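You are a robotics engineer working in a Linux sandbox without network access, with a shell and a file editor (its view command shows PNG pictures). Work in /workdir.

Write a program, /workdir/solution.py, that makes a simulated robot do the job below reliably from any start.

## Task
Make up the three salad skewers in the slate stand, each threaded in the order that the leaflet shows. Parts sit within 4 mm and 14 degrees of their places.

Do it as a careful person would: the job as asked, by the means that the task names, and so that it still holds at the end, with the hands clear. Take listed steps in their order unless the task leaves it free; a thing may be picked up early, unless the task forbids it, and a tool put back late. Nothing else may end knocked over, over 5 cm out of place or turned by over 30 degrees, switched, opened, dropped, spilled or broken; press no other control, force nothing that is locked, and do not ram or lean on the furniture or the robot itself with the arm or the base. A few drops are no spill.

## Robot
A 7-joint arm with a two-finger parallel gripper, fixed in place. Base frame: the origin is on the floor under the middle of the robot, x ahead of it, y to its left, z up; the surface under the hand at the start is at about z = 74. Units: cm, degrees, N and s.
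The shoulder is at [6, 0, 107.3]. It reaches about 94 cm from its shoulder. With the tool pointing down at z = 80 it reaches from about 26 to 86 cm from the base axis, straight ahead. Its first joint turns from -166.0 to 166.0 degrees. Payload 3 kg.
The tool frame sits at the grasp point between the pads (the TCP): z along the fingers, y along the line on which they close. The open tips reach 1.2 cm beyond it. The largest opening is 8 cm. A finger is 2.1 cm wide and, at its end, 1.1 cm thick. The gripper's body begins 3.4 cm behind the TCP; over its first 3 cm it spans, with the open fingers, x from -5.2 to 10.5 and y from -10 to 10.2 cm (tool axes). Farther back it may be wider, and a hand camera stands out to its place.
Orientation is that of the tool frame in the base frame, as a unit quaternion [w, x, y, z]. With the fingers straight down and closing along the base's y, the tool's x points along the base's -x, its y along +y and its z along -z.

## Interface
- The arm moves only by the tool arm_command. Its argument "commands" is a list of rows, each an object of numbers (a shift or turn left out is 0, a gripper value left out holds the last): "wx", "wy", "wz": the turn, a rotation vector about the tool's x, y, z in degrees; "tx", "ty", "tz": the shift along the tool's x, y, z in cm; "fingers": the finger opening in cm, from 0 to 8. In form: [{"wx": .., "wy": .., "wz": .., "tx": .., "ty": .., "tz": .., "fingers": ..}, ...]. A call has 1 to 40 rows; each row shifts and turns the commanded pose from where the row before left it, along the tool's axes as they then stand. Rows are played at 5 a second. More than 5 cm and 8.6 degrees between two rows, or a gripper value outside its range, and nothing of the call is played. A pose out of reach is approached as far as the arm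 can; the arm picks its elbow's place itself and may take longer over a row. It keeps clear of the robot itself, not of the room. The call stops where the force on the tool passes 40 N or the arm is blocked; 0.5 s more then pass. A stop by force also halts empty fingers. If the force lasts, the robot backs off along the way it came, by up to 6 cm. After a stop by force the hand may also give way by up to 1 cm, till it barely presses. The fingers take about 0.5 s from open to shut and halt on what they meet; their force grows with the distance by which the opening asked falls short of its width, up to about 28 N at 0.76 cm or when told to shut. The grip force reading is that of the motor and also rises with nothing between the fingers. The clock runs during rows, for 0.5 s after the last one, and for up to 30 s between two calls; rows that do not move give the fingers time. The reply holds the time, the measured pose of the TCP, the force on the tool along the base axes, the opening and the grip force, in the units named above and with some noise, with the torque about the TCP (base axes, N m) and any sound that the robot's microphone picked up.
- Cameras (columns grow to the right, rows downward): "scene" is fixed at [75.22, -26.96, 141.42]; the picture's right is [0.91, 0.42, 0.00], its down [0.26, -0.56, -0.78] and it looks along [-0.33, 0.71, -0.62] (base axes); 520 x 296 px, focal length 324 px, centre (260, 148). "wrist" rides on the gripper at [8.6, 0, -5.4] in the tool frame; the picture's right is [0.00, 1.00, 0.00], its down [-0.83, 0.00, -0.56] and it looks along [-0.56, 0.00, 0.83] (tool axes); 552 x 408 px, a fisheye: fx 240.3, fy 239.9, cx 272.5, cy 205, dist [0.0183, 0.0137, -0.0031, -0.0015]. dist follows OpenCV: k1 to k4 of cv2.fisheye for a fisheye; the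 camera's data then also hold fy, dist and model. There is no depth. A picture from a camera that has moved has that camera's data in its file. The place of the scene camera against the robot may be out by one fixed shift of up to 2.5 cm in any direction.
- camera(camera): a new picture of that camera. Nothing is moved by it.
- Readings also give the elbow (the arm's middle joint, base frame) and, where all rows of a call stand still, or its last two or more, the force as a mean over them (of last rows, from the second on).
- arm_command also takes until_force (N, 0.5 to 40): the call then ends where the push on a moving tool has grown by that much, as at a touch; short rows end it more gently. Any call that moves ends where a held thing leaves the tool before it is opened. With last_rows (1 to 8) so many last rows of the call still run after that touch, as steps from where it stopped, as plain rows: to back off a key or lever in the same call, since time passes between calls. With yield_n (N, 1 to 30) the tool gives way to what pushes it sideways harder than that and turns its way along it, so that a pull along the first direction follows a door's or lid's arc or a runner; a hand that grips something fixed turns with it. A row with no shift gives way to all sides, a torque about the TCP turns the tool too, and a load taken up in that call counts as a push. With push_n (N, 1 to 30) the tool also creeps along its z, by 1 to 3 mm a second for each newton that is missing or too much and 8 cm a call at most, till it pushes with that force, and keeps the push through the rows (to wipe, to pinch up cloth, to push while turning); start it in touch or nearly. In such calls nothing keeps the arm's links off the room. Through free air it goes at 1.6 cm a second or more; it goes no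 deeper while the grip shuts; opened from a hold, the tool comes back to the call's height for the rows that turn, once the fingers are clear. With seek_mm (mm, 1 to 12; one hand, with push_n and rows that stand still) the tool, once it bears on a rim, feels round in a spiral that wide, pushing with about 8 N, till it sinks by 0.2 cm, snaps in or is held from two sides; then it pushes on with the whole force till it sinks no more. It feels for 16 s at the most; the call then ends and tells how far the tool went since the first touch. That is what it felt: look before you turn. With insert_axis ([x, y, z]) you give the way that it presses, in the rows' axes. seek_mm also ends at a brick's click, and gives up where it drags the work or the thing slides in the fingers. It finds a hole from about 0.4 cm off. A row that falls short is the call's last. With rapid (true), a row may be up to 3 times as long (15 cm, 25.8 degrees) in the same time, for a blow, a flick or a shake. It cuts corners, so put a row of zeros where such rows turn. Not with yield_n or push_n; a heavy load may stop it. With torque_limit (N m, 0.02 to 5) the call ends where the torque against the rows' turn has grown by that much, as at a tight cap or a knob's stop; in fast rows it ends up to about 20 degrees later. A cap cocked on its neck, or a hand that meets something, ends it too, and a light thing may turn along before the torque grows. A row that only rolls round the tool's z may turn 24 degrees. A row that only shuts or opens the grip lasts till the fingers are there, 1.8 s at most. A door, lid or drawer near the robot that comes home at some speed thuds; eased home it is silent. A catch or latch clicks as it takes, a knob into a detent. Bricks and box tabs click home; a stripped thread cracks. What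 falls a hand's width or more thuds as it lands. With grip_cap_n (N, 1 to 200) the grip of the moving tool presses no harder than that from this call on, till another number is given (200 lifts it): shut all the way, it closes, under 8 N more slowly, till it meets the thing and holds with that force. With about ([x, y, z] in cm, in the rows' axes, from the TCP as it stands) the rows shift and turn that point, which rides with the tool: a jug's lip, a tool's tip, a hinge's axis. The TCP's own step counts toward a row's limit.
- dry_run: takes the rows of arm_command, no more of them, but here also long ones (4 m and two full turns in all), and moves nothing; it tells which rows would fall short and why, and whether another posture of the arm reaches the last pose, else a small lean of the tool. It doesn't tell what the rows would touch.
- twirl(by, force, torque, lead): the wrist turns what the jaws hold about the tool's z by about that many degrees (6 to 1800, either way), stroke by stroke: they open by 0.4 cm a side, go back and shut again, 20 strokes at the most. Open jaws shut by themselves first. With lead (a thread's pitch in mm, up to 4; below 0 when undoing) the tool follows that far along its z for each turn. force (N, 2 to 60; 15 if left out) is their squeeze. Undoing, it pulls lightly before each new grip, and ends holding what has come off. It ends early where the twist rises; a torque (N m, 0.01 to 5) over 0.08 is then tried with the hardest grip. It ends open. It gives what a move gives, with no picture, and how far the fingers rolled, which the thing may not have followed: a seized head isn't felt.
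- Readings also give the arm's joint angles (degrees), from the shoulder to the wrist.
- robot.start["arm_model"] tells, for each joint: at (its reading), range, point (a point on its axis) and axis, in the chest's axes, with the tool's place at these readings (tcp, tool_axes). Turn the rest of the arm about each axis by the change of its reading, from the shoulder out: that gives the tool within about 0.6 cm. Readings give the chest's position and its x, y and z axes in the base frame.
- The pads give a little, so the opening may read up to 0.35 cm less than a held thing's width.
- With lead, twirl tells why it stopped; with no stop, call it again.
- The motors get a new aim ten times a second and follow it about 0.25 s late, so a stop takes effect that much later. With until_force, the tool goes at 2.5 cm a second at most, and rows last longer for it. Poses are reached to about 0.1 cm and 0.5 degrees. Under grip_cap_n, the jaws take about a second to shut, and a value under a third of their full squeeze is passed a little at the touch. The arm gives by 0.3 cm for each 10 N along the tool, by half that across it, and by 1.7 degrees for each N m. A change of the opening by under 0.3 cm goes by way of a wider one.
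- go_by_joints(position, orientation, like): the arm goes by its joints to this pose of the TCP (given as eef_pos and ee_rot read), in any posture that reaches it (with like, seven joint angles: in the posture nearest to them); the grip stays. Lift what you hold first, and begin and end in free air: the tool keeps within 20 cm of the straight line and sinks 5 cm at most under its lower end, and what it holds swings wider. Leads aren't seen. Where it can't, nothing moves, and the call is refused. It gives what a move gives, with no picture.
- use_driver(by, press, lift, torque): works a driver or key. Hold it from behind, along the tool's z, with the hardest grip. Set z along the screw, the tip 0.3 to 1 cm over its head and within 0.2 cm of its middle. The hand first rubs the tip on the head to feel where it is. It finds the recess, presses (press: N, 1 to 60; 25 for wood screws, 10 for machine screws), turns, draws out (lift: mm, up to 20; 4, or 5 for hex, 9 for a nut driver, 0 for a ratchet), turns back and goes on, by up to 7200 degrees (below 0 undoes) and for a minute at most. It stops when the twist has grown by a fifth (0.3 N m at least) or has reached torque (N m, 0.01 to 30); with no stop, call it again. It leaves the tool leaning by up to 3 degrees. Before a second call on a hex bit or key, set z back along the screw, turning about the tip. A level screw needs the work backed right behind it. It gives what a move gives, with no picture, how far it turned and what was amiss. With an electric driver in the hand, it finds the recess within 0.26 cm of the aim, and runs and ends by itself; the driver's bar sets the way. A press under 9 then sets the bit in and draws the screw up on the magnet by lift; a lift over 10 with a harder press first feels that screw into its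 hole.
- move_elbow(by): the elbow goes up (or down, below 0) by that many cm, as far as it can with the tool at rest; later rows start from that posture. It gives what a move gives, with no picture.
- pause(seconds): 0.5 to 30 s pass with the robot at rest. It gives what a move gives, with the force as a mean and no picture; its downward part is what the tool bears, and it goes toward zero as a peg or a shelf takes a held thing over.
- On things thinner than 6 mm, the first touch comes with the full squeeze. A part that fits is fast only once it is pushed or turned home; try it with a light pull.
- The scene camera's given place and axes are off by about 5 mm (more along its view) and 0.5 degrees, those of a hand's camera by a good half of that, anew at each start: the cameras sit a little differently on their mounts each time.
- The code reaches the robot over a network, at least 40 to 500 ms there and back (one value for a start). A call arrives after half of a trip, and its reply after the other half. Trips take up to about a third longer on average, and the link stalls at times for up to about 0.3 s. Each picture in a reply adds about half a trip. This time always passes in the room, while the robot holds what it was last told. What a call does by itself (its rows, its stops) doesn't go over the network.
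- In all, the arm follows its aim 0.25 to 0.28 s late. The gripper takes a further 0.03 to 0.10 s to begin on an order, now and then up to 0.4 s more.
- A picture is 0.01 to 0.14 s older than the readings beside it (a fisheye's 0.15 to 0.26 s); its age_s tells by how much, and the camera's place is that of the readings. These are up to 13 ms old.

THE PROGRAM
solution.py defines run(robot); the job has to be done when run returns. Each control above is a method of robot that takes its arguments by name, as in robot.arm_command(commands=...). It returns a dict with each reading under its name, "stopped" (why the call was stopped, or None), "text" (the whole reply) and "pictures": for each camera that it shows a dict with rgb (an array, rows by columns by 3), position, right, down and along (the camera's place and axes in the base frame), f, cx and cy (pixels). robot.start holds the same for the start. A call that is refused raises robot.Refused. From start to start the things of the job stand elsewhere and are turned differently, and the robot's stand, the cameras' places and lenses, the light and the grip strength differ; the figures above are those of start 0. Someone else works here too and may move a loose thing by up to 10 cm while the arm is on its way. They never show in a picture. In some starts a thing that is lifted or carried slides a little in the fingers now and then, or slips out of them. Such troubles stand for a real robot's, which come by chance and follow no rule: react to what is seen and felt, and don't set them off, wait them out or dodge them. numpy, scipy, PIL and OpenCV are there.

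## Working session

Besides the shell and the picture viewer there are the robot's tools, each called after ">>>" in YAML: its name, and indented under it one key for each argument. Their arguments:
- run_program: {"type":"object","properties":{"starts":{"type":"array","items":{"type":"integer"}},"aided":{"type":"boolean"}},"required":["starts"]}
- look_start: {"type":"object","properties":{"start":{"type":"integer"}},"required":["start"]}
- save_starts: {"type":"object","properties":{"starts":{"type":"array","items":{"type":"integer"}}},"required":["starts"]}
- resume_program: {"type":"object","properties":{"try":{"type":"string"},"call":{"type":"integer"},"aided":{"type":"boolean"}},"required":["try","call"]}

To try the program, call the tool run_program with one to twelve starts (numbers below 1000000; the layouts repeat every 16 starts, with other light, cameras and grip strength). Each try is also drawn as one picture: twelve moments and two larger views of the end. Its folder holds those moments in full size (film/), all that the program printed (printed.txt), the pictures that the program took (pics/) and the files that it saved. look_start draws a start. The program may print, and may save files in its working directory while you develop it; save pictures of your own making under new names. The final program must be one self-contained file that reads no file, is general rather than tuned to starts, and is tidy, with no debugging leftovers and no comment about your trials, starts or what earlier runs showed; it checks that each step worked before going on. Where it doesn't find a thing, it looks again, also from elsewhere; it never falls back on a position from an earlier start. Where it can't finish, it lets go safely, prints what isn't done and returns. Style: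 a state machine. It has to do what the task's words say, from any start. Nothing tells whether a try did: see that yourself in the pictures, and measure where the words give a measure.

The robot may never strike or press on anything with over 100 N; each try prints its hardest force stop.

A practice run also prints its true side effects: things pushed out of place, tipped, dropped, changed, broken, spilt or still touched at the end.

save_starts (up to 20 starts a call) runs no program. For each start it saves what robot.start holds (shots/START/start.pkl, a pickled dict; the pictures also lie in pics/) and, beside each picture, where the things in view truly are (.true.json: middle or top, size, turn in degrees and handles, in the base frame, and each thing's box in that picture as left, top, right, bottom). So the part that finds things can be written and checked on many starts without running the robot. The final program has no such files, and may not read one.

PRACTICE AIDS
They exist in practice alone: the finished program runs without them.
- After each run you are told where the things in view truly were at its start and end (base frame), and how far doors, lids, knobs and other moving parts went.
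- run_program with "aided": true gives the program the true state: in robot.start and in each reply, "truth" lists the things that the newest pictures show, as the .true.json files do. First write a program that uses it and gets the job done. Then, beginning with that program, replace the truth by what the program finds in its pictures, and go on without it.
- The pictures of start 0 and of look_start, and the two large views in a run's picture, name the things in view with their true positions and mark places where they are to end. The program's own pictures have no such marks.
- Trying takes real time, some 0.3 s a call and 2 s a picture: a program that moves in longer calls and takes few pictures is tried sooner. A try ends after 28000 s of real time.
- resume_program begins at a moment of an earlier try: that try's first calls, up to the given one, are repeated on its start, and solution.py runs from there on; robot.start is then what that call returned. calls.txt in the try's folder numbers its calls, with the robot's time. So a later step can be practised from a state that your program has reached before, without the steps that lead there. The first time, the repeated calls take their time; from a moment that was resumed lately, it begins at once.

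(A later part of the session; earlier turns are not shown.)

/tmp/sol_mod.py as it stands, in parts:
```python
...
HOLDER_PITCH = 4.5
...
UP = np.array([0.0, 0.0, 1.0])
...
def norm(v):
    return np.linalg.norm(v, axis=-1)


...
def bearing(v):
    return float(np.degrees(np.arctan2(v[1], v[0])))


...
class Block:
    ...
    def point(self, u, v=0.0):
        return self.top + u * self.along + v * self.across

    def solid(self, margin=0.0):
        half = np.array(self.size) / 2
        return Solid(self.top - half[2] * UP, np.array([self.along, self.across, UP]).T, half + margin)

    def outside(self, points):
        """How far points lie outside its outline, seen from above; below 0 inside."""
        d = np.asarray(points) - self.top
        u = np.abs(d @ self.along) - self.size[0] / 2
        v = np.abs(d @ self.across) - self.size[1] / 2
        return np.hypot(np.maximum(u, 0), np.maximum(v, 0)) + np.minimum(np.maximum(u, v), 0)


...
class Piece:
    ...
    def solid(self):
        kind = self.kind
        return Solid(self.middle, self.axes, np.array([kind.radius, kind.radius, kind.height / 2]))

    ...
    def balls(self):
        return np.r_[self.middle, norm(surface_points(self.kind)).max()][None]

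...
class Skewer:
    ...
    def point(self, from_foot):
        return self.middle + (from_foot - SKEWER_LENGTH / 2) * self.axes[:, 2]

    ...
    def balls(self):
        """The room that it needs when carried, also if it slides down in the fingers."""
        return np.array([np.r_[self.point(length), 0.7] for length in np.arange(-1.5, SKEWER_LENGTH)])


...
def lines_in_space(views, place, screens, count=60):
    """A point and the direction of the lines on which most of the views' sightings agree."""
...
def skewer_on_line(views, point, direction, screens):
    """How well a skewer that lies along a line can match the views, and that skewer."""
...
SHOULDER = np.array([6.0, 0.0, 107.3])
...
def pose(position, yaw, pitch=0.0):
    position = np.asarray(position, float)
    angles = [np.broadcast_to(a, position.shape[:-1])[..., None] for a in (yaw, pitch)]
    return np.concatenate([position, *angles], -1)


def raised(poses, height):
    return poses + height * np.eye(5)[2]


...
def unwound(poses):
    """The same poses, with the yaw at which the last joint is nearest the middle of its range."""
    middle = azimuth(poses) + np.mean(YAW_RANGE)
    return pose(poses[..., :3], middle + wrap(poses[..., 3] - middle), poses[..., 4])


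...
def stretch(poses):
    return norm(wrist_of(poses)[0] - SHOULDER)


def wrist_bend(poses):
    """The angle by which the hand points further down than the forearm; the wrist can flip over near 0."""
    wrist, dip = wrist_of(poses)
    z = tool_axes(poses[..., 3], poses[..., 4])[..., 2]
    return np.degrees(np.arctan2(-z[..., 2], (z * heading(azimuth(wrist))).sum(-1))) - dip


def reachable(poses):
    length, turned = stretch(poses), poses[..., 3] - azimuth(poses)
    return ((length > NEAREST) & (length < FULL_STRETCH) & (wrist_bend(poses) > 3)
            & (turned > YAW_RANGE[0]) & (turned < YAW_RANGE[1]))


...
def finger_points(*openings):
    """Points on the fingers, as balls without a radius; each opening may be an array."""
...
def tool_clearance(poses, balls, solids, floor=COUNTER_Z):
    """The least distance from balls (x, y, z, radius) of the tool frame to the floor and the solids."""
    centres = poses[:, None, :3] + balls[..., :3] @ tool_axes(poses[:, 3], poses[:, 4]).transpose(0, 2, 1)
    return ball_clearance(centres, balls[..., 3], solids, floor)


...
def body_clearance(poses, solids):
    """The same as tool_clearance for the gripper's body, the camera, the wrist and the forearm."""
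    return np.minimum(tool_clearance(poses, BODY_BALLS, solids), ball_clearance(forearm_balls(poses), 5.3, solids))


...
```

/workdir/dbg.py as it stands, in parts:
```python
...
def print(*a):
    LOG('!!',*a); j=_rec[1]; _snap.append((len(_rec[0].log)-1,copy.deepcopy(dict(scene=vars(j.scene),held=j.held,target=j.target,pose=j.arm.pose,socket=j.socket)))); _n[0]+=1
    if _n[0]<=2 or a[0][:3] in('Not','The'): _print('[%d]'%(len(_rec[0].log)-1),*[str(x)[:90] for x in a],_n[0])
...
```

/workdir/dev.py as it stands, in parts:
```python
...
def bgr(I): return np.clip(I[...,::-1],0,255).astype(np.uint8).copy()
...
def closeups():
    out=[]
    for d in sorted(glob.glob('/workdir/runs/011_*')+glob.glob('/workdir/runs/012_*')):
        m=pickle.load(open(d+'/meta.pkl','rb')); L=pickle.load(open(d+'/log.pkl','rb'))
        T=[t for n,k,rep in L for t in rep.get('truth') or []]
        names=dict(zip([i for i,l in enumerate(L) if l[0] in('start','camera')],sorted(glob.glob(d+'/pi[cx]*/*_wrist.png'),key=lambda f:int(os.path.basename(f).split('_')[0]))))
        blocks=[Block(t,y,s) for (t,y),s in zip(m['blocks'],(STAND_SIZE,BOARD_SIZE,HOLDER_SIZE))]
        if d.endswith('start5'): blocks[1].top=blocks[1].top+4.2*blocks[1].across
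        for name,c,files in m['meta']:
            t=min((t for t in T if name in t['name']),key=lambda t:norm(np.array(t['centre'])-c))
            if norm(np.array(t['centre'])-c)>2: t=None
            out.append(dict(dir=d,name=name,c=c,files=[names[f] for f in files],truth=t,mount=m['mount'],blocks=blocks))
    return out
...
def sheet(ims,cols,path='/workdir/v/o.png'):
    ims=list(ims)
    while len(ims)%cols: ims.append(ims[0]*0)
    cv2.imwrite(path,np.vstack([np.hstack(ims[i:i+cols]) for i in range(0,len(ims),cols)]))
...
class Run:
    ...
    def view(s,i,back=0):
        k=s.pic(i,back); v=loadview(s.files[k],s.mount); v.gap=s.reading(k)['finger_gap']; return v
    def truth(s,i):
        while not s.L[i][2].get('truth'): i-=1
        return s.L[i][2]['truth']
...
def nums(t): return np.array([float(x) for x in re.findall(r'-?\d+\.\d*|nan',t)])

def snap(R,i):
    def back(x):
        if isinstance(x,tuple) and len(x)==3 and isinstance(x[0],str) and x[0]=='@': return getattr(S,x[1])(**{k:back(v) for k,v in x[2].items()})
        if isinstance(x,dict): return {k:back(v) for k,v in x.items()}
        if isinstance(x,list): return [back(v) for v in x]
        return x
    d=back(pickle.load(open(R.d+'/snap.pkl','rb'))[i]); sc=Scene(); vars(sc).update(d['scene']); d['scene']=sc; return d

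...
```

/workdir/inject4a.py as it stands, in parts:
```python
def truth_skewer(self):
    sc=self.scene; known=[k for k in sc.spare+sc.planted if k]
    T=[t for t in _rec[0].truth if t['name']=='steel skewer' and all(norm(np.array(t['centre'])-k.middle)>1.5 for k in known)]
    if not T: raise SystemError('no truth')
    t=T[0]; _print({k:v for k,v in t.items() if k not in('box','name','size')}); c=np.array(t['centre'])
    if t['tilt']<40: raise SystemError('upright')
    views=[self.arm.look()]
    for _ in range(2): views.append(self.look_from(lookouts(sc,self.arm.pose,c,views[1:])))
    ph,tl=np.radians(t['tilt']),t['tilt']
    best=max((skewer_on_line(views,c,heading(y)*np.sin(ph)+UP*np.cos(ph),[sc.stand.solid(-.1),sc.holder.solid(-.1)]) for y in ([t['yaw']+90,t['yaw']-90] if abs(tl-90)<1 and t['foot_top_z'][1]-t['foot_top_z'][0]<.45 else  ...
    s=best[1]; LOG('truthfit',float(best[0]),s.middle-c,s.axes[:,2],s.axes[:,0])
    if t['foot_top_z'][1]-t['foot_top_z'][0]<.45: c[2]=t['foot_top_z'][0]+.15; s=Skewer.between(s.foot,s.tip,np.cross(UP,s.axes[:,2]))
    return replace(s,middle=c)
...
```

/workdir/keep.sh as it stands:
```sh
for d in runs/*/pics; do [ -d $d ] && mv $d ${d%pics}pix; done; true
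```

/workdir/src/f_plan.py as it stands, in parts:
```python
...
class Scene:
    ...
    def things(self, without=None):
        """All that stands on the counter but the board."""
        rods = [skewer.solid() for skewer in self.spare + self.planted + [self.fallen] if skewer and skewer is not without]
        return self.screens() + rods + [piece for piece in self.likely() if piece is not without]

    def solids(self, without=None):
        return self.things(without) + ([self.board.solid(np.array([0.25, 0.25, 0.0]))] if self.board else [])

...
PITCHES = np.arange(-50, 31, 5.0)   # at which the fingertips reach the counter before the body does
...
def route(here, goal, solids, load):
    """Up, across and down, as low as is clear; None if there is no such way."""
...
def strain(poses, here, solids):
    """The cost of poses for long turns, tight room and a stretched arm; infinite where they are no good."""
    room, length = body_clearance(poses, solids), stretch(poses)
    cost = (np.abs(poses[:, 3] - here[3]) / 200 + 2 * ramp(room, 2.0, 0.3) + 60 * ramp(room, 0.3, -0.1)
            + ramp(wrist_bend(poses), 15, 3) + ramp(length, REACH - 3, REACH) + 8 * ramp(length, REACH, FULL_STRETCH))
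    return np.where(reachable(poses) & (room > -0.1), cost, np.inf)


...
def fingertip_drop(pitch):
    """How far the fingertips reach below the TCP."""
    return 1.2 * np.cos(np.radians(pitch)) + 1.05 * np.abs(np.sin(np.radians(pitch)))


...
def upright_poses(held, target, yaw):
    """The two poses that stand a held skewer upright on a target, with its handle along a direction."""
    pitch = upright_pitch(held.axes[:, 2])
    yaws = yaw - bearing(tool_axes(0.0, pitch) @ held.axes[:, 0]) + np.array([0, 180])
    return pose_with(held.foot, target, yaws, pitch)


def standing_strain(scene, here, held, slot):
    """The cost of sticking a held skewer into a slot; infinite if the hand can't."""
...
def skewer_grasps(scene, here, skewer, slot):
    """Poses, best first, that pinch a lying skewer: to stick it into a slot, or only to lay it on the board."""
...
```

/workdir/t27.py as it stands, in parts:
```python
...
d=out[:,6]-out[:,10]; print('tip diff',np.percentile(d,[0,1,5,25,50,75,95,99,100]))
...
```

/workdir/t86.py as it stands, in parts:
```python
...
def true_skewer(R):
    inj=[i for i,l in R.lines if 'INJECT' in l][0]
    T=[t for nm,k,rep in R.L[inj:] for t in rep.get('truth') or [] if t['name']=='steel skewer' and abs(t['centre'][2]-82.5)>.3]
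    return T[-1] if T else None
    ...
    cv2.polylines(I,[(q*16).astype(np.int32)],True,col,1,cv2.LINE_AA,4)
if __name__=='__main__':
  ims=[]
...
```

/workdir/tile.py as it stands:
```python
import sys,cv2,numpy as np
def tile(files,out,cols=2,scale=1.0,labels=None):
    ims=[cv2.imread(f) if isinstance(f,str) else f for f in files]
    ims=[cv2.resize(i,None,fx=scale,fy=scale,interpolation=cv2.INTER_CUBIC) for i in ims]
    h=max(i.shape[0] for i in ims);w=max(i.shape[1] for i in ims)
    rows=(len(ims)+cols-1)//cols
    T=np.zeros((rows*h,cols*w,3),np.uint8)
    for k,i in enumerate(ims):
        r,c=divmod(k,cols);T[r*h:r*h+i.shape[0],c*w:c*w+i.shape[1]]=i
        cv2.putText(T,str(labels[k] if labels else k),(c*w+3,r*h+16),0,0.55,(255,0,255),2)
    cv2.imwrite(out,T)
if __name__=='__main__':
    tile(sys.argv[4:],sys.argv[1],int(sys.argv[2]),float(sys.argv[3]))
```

```bash
cd /workdir && sh keep.sh; cp final_047.py solution.py; for n in 576 579 583 577 578; do echo == $n; sed -n '/INJECT/,$p' runs/049_start$n/dbg.txt | grep -v 'ring\|survey' | awk '/feel/{f++; if(f>4){printf "%s/",$7; next}} !/feel/{f=0} {print}' | cut -c1-230 | head -40; done; echo == 581;  sed -n '/INJECT/,$p' runs/049_start581/dbg.txt | grep -v 'ring\|survey' | awk '/feel/{printf "%s/",$7; next} {print}' | cut -c1-330 | head -16; for n in 585 586; do echo == $n;  sed -n '/INJECT/,$p' runs/049_start$n/dbg.txt | head -6 | cut -c1-200; done
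```

```text
== 576
[94 p22] INJECT 0 [23.79 59.26 95.91]
[94 p22] !! plant_skewer: a move was stopped: injected slip
[119 p30] truthfit 0.72 [0.18 0.06 0.  ] [0.94 0.34 0.  ] [ 0.34 -0.94  0.09]
[128 p33] near [28.6  62.3  77.55] [0.94 0.34 0.  ]
[131 p33] pick [ 32.36  63.67  77.91 200.    30.  ] -0.07 11.50
[132 p33] gap 0.17
[134 p34] lifted 0.17 
[138 p34] slide 0.02
[142 p35] hover -60.00 [ 98.8  36.9   0.2  90.6 -49.3  91.7 -43.7] [12.38 60.97 90.86] [([12.4, 61.0, 90.9], 70.0, 0)] 69.86
[151 p35] feel 0.00 0.00 0.00 2.38 2.40
[155 p36] stuck
== 579
[84 p21] INJECT 0 [13.86 69.78 95.63]
[84 p21] !! plant_skewer: a move was stopped: injected slip
[109 p29] truthfit 0.77 [0.19 0.02 0.  ] [1.   0.09 0.  ] [ 0.09 -0.99 -0.12]
[118 p32] near [18.3  72.6  74.15] [1.   0.09 0.  ]
[123 p32] pick [ 23.28  73.04  75.53   5.   -25.  ] 0.30 12.50
[124 p32] gap 0.13
[126 p33] lifted 0.13 
[129 p33] lay [ 55.77  18.6   76.73 -44.85 -25.2 ] 0.10
[153 p41] truthfit 0.76 [ 0.22 -0.22  0.  ] [ 0.71 -0.71  0.  ] [-0.71 -0.71  0.04]
[163 p44] near [52.1  22.2  75.35] [ 0.71 -0.71  0.  ]
[167 p44] pick [ 55.64  18.66  75.74 -45.   -45.  ] 0.16 12.50
[168 p44] gap 0.17
[170 p45] lifted 0.17 
[174 p45] slide -0.03
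[179 p46] hover 44.63 [ 71.4  36.9  20.6  94.6  47.9  26.1 -87.2] [ 4.91 76.76 90.9 ] [([4.9, 76.7, 90.9], -137.0, 0)] 42.62
[186 p46] feel 0.00 0.00 0.00 2.34 2.40
[189 p47] stuck
== 583
[65 p18] INJECT 0 [44.86 47.17 95.71]
[65 p18] !! plant_skewer: a move was stopped: injected slip
[89 p26] truthfit 0.77 [ 0.27 -0.16  0.  ] [ 0.87 -0.5   0.  ] [-0.44 -0.77 -0.47]
[98 p29] near [52.2  48.   74.15] [ 0.87 -0.5   0.  ]
[103 p29] pick [ 55.66  46.    75.59 -30.   -45.  ] 0.29 11.50
[104 p29] gap 0.16
[106 p30] lifted 0.16 
[110 p30] slide -0.04
[115 p31] hover 44.71 [  25.2   30.5   30.1  107.4   51.1   28.9 -100. ] [44.81 59.41 90.93] [([44.8, 59.5, 90.9], -153.0, 2)] 16.25
[122 p31] feel 0.00 0.00 0.00 -0.05 2.40
[126 p31] feel 0.15 0.00 0.00 0.02 2.40
[131 p31] feel -0.15 0.00 0.00 -0.05 2.40
[135 p31] feel 0.00 0.14 0.00 -0.14 2.40
-0.16/0.05/-0.03/-0.01/-0.27/-0.18/-0.11/-0.25/-0.20/-0.18/-0.20/-0.13/-0.18/-0.18/-0.05/-0.15/[258 p31] !! return_skewer: the handle doesn't find its slot
[265 p31] slide 0.12
[269 p32] hover 44.71 [  34.4   28.6   19.5  106.7   57.9   32.4 -103.3] [44.8  59.41 90.82] [([44.9, 59.0, 90.8], -153.0, 5)] 16.25
[272 p32] feel 0.00 0.00 0.00 -0.08 2.40
[280 p32] feel 0.15 0.00 0.00 -0.06 2.40
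[291 p32] feel -0.15 0.00 0.00 0.04 2.40
[302 p32] feel 0.00 0.14 0.00 0.00 2.40
0.12/0.08/0.07/0.07/0.15/0.09/0.13/0.15/0.22/0.33/0.24/0.28/0.37/0.40/0.40/2.22/[395 p33] stuck
== 577
[81 p21] INJECT 0 [11.92 70.89 95.82]
[81 p21] !! plant_skewer: a move was stopped: injected slip
[105 p29] truthfit 0.70 [0.02 0.06 0.  ] [-0.36 -0.93  0.  ] [-0.93  0.36 -0.03]
[114 p32] near [ 5.9  65.7  74.15] [-0.36 -0.93  0.  ]
[120 p32] pick [ 5.18 63.83 75.2  69.    0.  ] 0.30 9.50
[121 p32] gap 0.14
[123 p33] lifted 0.14 
[128 p33] lay [ 50.36  24.17  76.4  135.07  -0.06] 0.34
[152 p41] truthfit 0.80 [ 0.04 -0.04  0.  ] [ 0.71 -0.71  0.  ] [-0.7  -0.7  -0.09]
[162 p44] near [48.9  25.8  75.35] [ 0.71 -0.71  0.  ]
[167 p44] pick [ 51.73  22.97  75.74 -45.   -35.  ] 0.16 11.50
[168 p44] gap 0.17
[170 p45] lifted 0.17 
[170 p45] !! return_skewer: no free way for the arm
[172 p45] !! return_skewer: no free way for the arm
[174 p45] !! plant_skewer: no free way for the arm
[176 p45] !! return_skewer: no free way for the arm
[177 p45] !! plant_skewer: no free way for the arm
[178 p45] !! return_skewer: no free way for the arm
[179 p45] !! plant_skewer: no free way for the arm
[180 p45] !! return_skewer: no free way for the arm
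[181 p45] !! plant_skewer: no free way for the arm
[182 p45] !! return_skewer: no free way for the arm
[183 p45] !! plant_skewer: no free way for the arm
[184 p45] !! return_skewer: no free way for the arm
[185 p45] !! plant_skewer: no free way for the arm
== 578
[73 p19] INJECT 0 [11.11 69.83 95.76]
[73 p19] !! plant_skewer: a move was stopped: injected slip
[98 p27] truthfit 0.68 [-0.02  0.06  0.  ] [ 0.28 -0.96  0.  ] [-0.96 -0.27 -0.11]
[108 p30] near [12.3  63.6  77.55] [ 0.28 -0.96  0.  ]
[113 p30] pick [ 12.3   63.6   77.55 106.     0.  ] -0.04 7.50
[114 p30] gap 0.14
[116 p31] lifted 0.14 
[121 p31] lay [ 62.47  25.18  75.01 120.15  -0.02] 1.68
[121 p31] !! lay_skewer: the board isn't clear there
[123 p31] !! return_skewer: no free way for the arm
[124 p31] !! plant_skewer: no free way for the arm
[125 p31] !! return_skewer: no free way for the arm
[126 p31] !! plant_skewer: no free way for the arm
[127 p31] !! return_skewer: no free way for the arm
[128 p31] !! plant_skewer: no free way for the arm
[129 p31] !! return_skewer: no free way for the arm
[130 p31] !! plant_skewer: no free way for the arm
[131 p31] !! return_skewer: no free way for the arm
[132 p31] !! plant_skewer: no free way for the arm
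[133 p31] !! return_skewer: no free way for the arm
[134 p31] !! plant_skewer: no free way for the arm
== 581
[105 p25] INJECT 0 [ 9.26 66.56 95.77]
[105 p25] !! plant_skewer: a move was stopped: injected slip
[131 p33] truthfit 0.79 [ 0.17 -0.03  0.08] [ 0.9  -0.16  0.41] [-0.01 -0.94 -0.35]
[140 p36] near [13.3 67.1 77.2] [ 0.9  -0.16  0.41]
[144 p36] pick [ 17.8   66.31  80.21 -10.   -50.  ] -0.17 12.90
[145 p36] gap 0.17
[147 p37] lifted 0.17 
[151 p37] slide 0.06
[155 p38] hover 16.14 [ 93.2  27.5   0.3 102.    2.   34.3  -6.2] [ 1.53 71.45 90.92] [([1.5, 71.4, 90.9], -172.0, 0)] 30.53
0.01/0.05/0.04/0.08/0.03/-0.01/0.07/0.01/0.02/-0.02/0.03/-0.01/0.04/-0.05/0.00/0.02/-0.05/0.00/-0.02/0.02/[268 p38] !! return_skewer: the handle doesn't find its slot
[274 p38] slide -0.01
[278 p39] hover 16.14 [ 80.1  28.5  14.6 101.5  -9.2  35.    0.6] [ 1.59 71.46 90.88] [([1.6, 71.4, 90.9], -175.0, 0)] 30.53
-0.03/-0.02/0.04/0.05/0.00/0.07/-0.06/0.04/0.02/-0.07/-0.02/0.05/0.04/0.01/0.06/-0.07/0.04/-0.05/0.04/0.08/[379 p39] !! return_skewer: the handle doesn't find its slot
[385 p39] slide 0.03
[389 p40] skewer [ 3.03  0.01 12.31] [-0.    0.03  0.  ] [-0.    0.03  0.  ]
[390 p41] hover 16.14 [ 82.8  17.6   1.4 114.1 -21.7  42.7  77.1] [15.65 62.28 90.94] [([15.6, 62.2, 91.0], 101.0, 1)] -45.03
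== 585
[109 p25] INJECT 0 [21.27 68.93 96.09]
[109 p25] !! plant_skewer: a move was stopped: injected slip
[126 p30] ring [21.27 68.93 74.  ]
[134 p33] truthfit 0.67 [ 0.23 -0.21  0.  ] [ 0.73 -0.68  0.  ] [-0.39 -0.42  0.82]
[143 p36] near [28.8  65.6  74.15] [ 0.73 -0.68  0.  ]
[144 p36] !! pick_up_skewer: no free way for the arm
== 586
[121 p27] INJECT 0 [20.93 63.44 95.81]
[121 p27] !! plant_skewer: a move was stopped: injected slip
[138 p32] ring [20.92 63.44 74.  ]
[145 p35] truthfit 0.69 [ 0.06 -0.16 -0.07] [-0.32  0.87  0.37] [ 0.13 -0.35  0.93]
[154 p38] near [17.2 72.4 77.3] [-0.32  0.87  0.37]
[154 p38] !! pick_up_skewer: no free way for the arm
```

```bash
cd /workdir && cat > t88.py <<'EOF'
from dev import *
import time
def slot_of(sc):
    ks=[sc.holder.point(k*HOLDER_PITCH) for k in (-1,0,1)]
    return replace(sc.holder,top=min(ks,key=lambda p:norm(p-SHOULDER)))
R=Run('049_start577'); d=snap(R,170); sc=d['scene']; held=d['held']; slot=slot_of(sc)
P=upright_poses(held,slot.point(0,2),slot.yaw); print(d['pose'],P,strain(P,d['pose'],sc.solids()),wrist_bend(P),stretch(P),standing_strain(sc,d['pose'],held,slot))
load=np.vstack([finger_points(.2,.2),held.balls()])
for g in P: print(wrist_bend(raised(g,6)),route(d['pose'],raised(g,6),sc.solids(),load))
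print([ (n,str(rep)[:200]) for n,k,rep in R.L[170:174] if n=='dry_run'])
for n,i in ((585,144),(586,154)):
    R=Run(f'049_start{n}'); d=snap(R,i); sc=d['scene']; s=sc.fallen; t0=time.time()
    G=skewer_grasps(sc,d['pose'],s,slot_of(sc)); print(n,s.foot,s.tip,G,time.time()-t0)
    print(' stand',sc.stand.outside(np.array([s.point(l) for l in range(0,16,2)])),'holder',sc.holder.outside(np.array([s.point(l) for l in range(0,16,2)])))
    for y in (0,180):
      for l in (2,5.5,8,10,12.5,14):
        pitch=PITCHES; poses=unwound(pose(s.point(l)+(fingertip_drop(pitch)-(.15 if n==585 else 1.2))[:,None]*UP,bearing(s.axes[:,2])+y+0*pitch,pitch))
        so=sc.solids(without=s)
        print(y,l,'reach',reachable(poses).sum(),'body',body_clearance(poses,so).max().round(1),pitch[body_clearance(poses,so).argmax()],'fing',tool_clearance(poses,finger_points(.3,1.8),sc.things(without=s),floor=0).max().round(1))
EOF
python3 t88.py
```

```text
[ 51.76  23.04  78.59 -44.87 -34.99] [[ -0.87  76.55  88.86 -26.57  54.91]
 [ -0.4   76.36  88.86 153.43  54.91]] [  inf 53.73] [120.16  15.  ] [79.69 61.41] 5.998483786110577
124.47978645253389 [array([ 51.76,  23.04,  94.86, -44.87, -34.99]), array([ -0.01,  66.96,  94.86, -26.57,  54.91]), array([ -0.87,  76.55,  94.86, -26.57,  54.91])]
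19.964039127503348 [array([ 51.76,  23.04,  94.86, -44.87, -34.99]), array([ -0.4 ,  76.36,  94.86, 153.43,  54.91])]
[]
585 [23.31 70.71 74.15] [34.29 60.49 74.15] [] 0.30089592933654785
 stand [6.74 5.   3.53 2.82 2.88 2.96 3.03 3.1 ] holder [-0.03  1.96  3.94  5.93  7.91  9.9  11.89 13.87]
0 2 reach 0 body 0.0 -10.0 fing 0.3
0 5.5 reach 0 body -0.1 5.0 fing -0.1
0 8 reach 0 body -0.2 -5.0 fing -0.4
0 10 reach 0 body -0.2 -5.0 fing -0.4
0 12.5 reach 0 body -0.2 -5.0 fing -0.3
0 14 reach 0 body -0.2 -5.0 fing -0.2
180 2 reach 14 body 0.0 10.0 fing 0.3
180 5.5 reach 16 body 0.0 -15.0 fing 0.0
180 8 reach 17 body -0.2 -5.0 fing -0.4
180 10 reach 17 body -0.2 -5.0 fing -0.4
180 12.5 reach 17 body -0.2 -5.0 fing -0.3
180 14 reach 17 body -0.2 -5.0 fing -0.2
586 [19.58 65.87 74.49] [14.82 78.93 80.11] [] 0.2640087604522705
 stand [ 0.4   2.08  3.76  5.44  7.12  8.81 10.56 12.33] holder [ 4.35  3.23  2.12  1.01 -0.1  -1.21 -2.32 -2.01]
0 2 reach 12 body -0.1 10.0 fing -0.3
0 5.5 reach 11 body 0.4 15.0 fing -1.2
0 8 reach 11 body -0.3 25.0 fing -1.4
0 10 reach 10 body -1.2 30.0 fing -0.7
0 12.5 reach 8 body -1.6 -25.0 fing 0.0
0 14 reach 8 body -1.3 -50.0 fing 0.0
180 2 reach 0 body -0.0 -15.0 fing -0.3
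180 5.5 reach 0 body 0.2 -30.0 fing -1.1
180 8 reach 0 body -0.1 -45.0 fing -1.4
180 10 reach 0 body -0.5 -50.0 fing -0.7
180 12.5 reach 0 body -1.5 30.0 fing 0.0
180 14 reach 0 body -1.3 15.0 fing 0.0
```

```bash
cd /workdir && cat > t89.py <<'EOF'
from dev import *
ims=[]
for n,i in ((576,142),(579,179),(583,115),(581,155),(585,143),(586,154)):
    R=Run(f'049_start{n}'); ims.append(bgr(R.view(i).raw))
sheet(ims,3)
EOF
python3 t89.py
```

```text
(no output)
```

View /workdir/v/o.png

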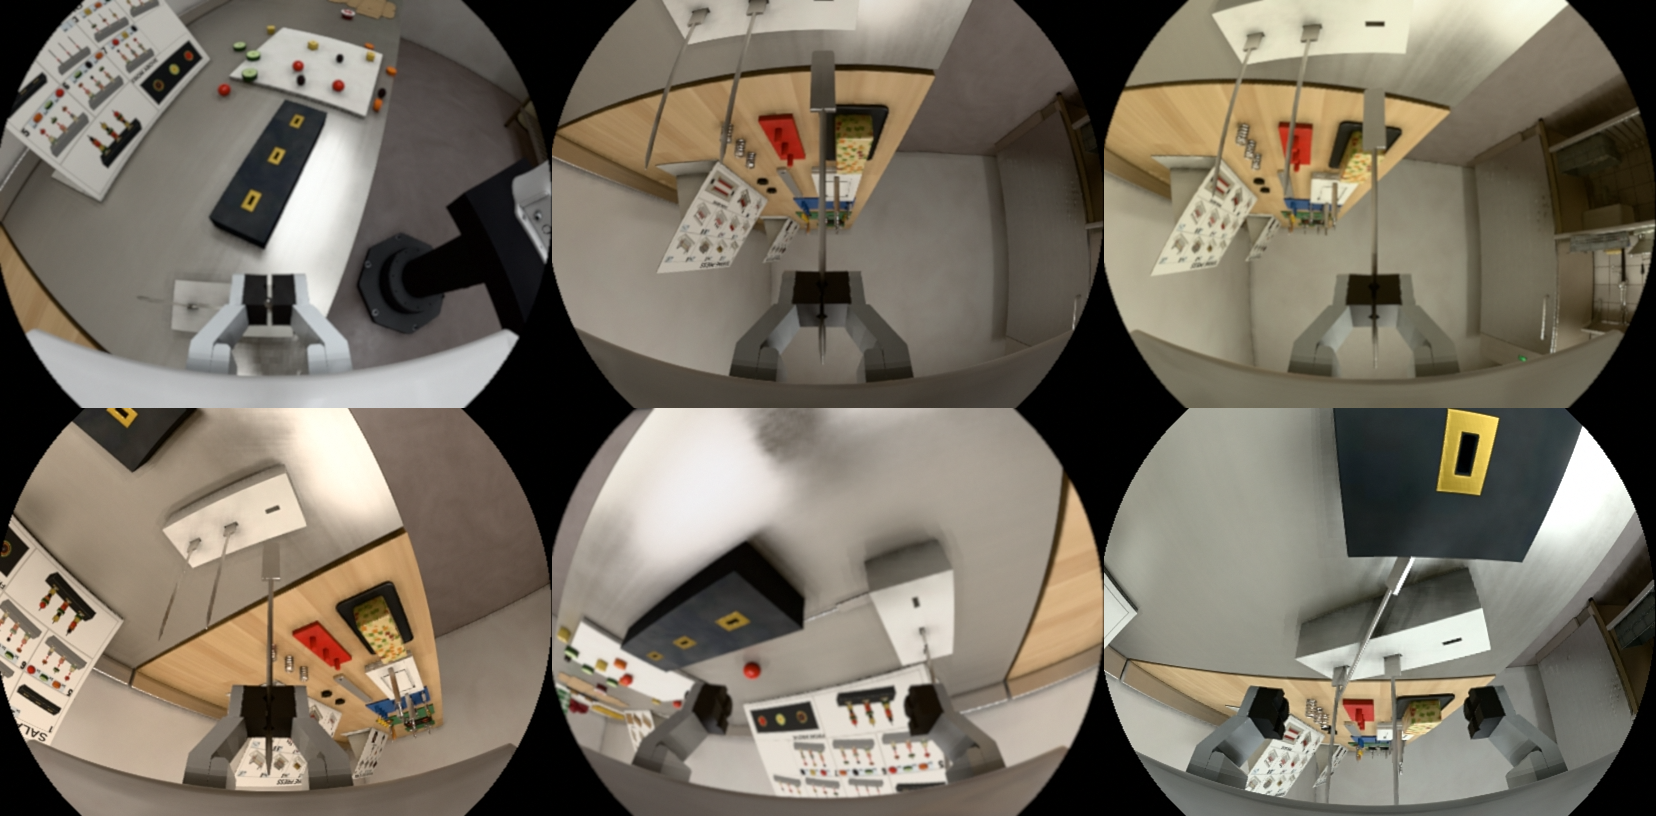

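```bash
cd /workdir && cat > t90.py <<'EOF'
from t86 import *
from multiprocessing import Pool
def cases(pat='049_*'):
    out=[]
    for d in sorted(glob.glob('/workdir/runs/'+pat)):
        R=Run(d); rings=[(i,nums(l)) for i,l in R.lines if l.startswith('ring')]
        nears=[(i,nums(l)) for i,l in R.lines if l.startswith('near')]
        for (i,p),(j,q) in list(zip(rings,nears))[:2]:
            out.append((d,i,p,j,q))
    return out
def setup(c):
    d,i,place,j,q=c; R=Run(d)
    sc=snap(R,[i for i,l in R.lines if l.startswith('!!')][0])['scene']
    return R,sc,[R.view(i,b) for b in range(5)],[R.view(j,b) for b in range(3)]
def one(c):
    d,i,place,j,q=c; R,sc,views,close=setup(c)
    rods=[replace(k.solid(),half=np.array([.6,.6,8])) for k in sc.spare+sc.planted if k]+[sc.leaflet]
    t0=time.time(); L=lines_in_space(views,place,rods); t1=time.time()
    screens=[R.stand.solid(-.1),R.holder.solid(-.1)]+rods
    res=sorted((skewer_on_line(views,p,d_,screens) for p,d_ in L),key=lambda r:-r[0])
    txt='%s %d t %.0f truth %s'%(d[-3:],i,t1-t0,q); out=[]
    for sco,s in res:
        if all(norm(s.middle-o.middle)>2 for o in out) and len(out)<4:
            out.append(s); txt+='\n   %.2f %s %s %s %s'%(sco,s.middle,s.axes[:,2],s.axes[:,0],'<<<' if norm(s.middle-q[:3])<1.5 else '')
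    return txt,res
if __name__=='__main__':
    for n in (576,579,583,577,578,581):
        R=Run(f'049_start{n}')
        for i,l in R.lines:
            if l.startswith('lifted'): print(n,[(t['tilt'],round(t['foot_top_z'][1]-t['foot_top_z'][0],1)) for t in R.truth(i) if t['name']=='steel skewer' and t['tilt']>20])
    C=cases()
    with Pool(2) as p: res=p.map(one,C)
    for t,_ in res: print(t)
    pickle.dump([r for _,r in res],open('/tmp/ring.pkl','wb'))
EOF
OMP_NUM_THREADS=1 python3 t90.py
```

```text
576 [(90, 0.3)]
579 [(90, 0.4)]
579 [(90, 0.4)]
583 [(90, 0.5)]
577 [(90, 0.3)]
577 [(90, 0.3)]
578 [(90, 0.4)]
581 [(66, 6.4)]
576 111 t 24 truth [28.6  62.3  77.55  0.94  0.34  0.  ]
   0.65 [28.57 62.38 77.53] [0.94 0.34 0.  ] [ 0.32 -0.88  0.35] <<<
   0.60 [38.03 52.59 76.36] [-0.7   0.71 -0.04] [ 0.   -0.05 -1.  ] 
   0.48 [17.51 64.61 76.65] [ 0.35  0.93 -0.09] [-0.44  0.25  0.86] 
   0.45 [32.54 63.48 78.1 ] [0.95 0.28 0.11] [ 0.02 -0.4   0.92] 
577 98 t 18 truth [ 5.9  65.7  74.15 -0.36 -0.93  0.  ]
   0.62 [ 5.84 65.73 74.  ] [-0.37 -0.93  0.  ] [-0.93  0.37 -0.05] <<<
   0.55 [ 4.61 62.64 73.95] [-0.38 -0.92  0.05] [-0.08 -0.02 -1.  ] 
   0.52 [ 5.49 78.25 73.71] [0.44 0.9  0.  ] [-0.45  0.22 -0.87] 
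   0.47 [10.05 70.3  76.02] [-0.7  -0.71 -0.09] [ 0.09 -0.22  0.97] 
577 145 t 26 truth [48.9  25.8  75.35  0.71 -0.71  0.  ]
   0.76 [49.05 25.67 75.25] [ 0.71 -0.71 -0.04] [-0.64 -0.61 -0.46] <<<
   0.61 [63.17 37.39 74.98] [-0.71 -0.69  0.1 ] [ 0.25 -0.38 -0.89] 
   0.51 [61.05 35.21 75.05] [-0.68 -0.73  0.04] [ 0.01 -0.06 -1.  ] 
   0.50 [53.25 27.43 74.72] [ 0.71  0.69 -0.1 ] [-0.12 -0.02 -0.99] 
578 90 t 17 truth [12.3  63.6  77.55  0.28 -0.96  0.  ]
   0.69 [11.71 92.05 74.13] [0.73 0.68 0.07] [ 0.56 -0.66  0.5 ] 
   0.65 [ 8.2  88.62 74.22] [-0.73 -0.67 -0.08] [ 0.53 -0.64  0.56] 
   0.63 [-3.53 77.16 73.85] [0.72 0.69 0.  ] [ 0.58 -0.6   0.54] 
   0.60 [ 6.48 86.79 74.27] [-0.74 -0.67 -0.09] [ 0.21 -0.35  0.91] 
579 101 t 23 truth [18.3  72.6  74.15  1.    0.09  0.  ]
   0.61 [21.28 74.54 91.61] [-0.47  0.19 -0.86] [-0.76 -0.59  0.29] 
   0.56 [11.13 77.78 74.61] [0.74 0.67 0.05] [ 0.29 -0.39  0.88] 
   0.48 [18.42 72.47 74.  ] [0.99 0.1  0.  ] [ 0.06 -0.6   0.8 ] <<<
   0.44 [ 2.09 68.95 88.93] [-0.74 -0.67 -0.07] [ 0.08  0.02 -1.  ] 
579 146 t 19 truth [52.1  22.2  75.35  0.71 -0.71  0.  ]
   0.71 [52.23 22.02 75.08] [ 0.72 -0.69  0.  ] [-0.65 -0.68 -0.35] <<<
   0.58 [56.44 23.36 74.97] [-0.7  -0.7   0.13] [ 0.25 -0.41 -0.87] 
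   0.56 [59.78 26.62 74.78] [0.7  0.71 0.04] [ 0.18 -0.13 -0.98] 
   0.51 [62.75 29.64 74.89] [ 0.71  0.69 -0.17] [-0.42  0.21 -0.88] 
581 123 t 25 truth [13.3  67.1  77.2   0.9  -0.16  0.41]
   0.71 [13.5  67.12 77.22] [ 0.9  -0.13  0.42] [ 0.07 -0.89 -0.44] <<<
   0.56 [18.59 66.19 80.22] [ 0.49 -0.27  0.83] [-0.75  0.36  0.56] 
   0.55 [22.77 60.89 76.45] [-0.71  0.7   0.04] [-0.03 -0.09  1.  ] 
   0.53 [20.85 62.78 76.54] [ 0.7  -0.71  0.04] [-0.1  -0.04  0.99] 
583 82 t 43 truth [52.2  48.   74.15  0.87 -0.5   0.  ]
   0.54 [52.29 48.01 73.75] [ 0.87 -0.5   0.  ] [-0.41 -0.71 -0.58] <<<
   0.52 [40.31 33.78 78.65] [-0.11 -0.91  0.4 ] [-0.28 -0.35 -0.89] 
   0.52 [40.24 36.69 78.89] [-0.12 -0.9   0.42] [-0.25 -0.39 -0.89] 
   0.51 [49.03 30.57 76.35] [0. 1. 0.] [-0.14  0.    0.99] 
585 126 t 22 truth [28.8  65.6  74.15  0.73 -0.68  0.  ]
   0.74 [ 5.73 78.85 74.07] [ 0.67  0.74 -0.06] [-0.66  0.56 -0.5 ] 
   0.73 [ 3.89 77.06 74.15] [-0.74 -0.66 -0.07] [ 0.54 -0.66  0.52] 
   0.73 [10.34 83.44 74.21] [-0.74 -0.67 -0.08] [ 0.62 -0.72  0.32] 
   0.70 [ 8.8  81.92 74.2 ] [-0.66 -0.75  0.08] [-0.61  0.47 -0.64] 
585 190 t 20 truth [28.8  65.6  74.15  0.73 -0.68  0.  ]
   0.72 [ 6.26 79.22 74.19] [-0.74 -0.67 -0.08] [ 0.09 -0.21  0.97] 
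   0.57 [ 9.75 83.11 74.  ] [0.72 0.69 0.  ] [ 0.58 -0.6   0.54] 
   0.51 [16.04 88.72 74.36] [ 0.6   0.78 -0.15] [-0.43  0.16 -0.89] 
   0.50 [28.86 65.53 74.11] [ 0.73 -0.68  0.05] [-0.64 -0.65  0.42] <<<
586 138 t 21 truth [17.2  72.4  77.3  -0.32  0.87  0.37]
   0.63 [17.14 72.48 77.1 ] [-0.33  0.89  0.33] [-0.04 -0.36  0.93] <<<
   0.62 [34.65 55.77 76.08] [ 0.72 -0.69  0.  ] [-0.12 -0.12 -0.99] 
   0.56 [31.04 59.37 75.79] [-0.7   0.71 -0.07] [-0.25 -0.34 -0.91] 
   0.50 [37.56 52.96 76.07] [ 0.68 -0.72  0.15] [-0.   -0.21 -0.98] 
586 200 t 23 truth [17.2  72.4  77.3  -0.32  0.87  0.37]
   0.65 [35.18 55.2  75.88] [ 0.72 -0.69  0.  ] [-0.12 -0.12 -0.99] 
   0.62 [17.15 72.46 77.39] [-0.34  0.88  0.34] [-0.15 -0.41  0.9 ] <<<
   0.49 [37.77 52.72 75.81] [ 0.68 -0.71  0.16] [ 0.   -0.22 -0.98] 
   0.46 [17.92 70.17 76.48] [ 0.38 -0.9  -0.21] [-0.44  0.02 -0.9 ] 
```

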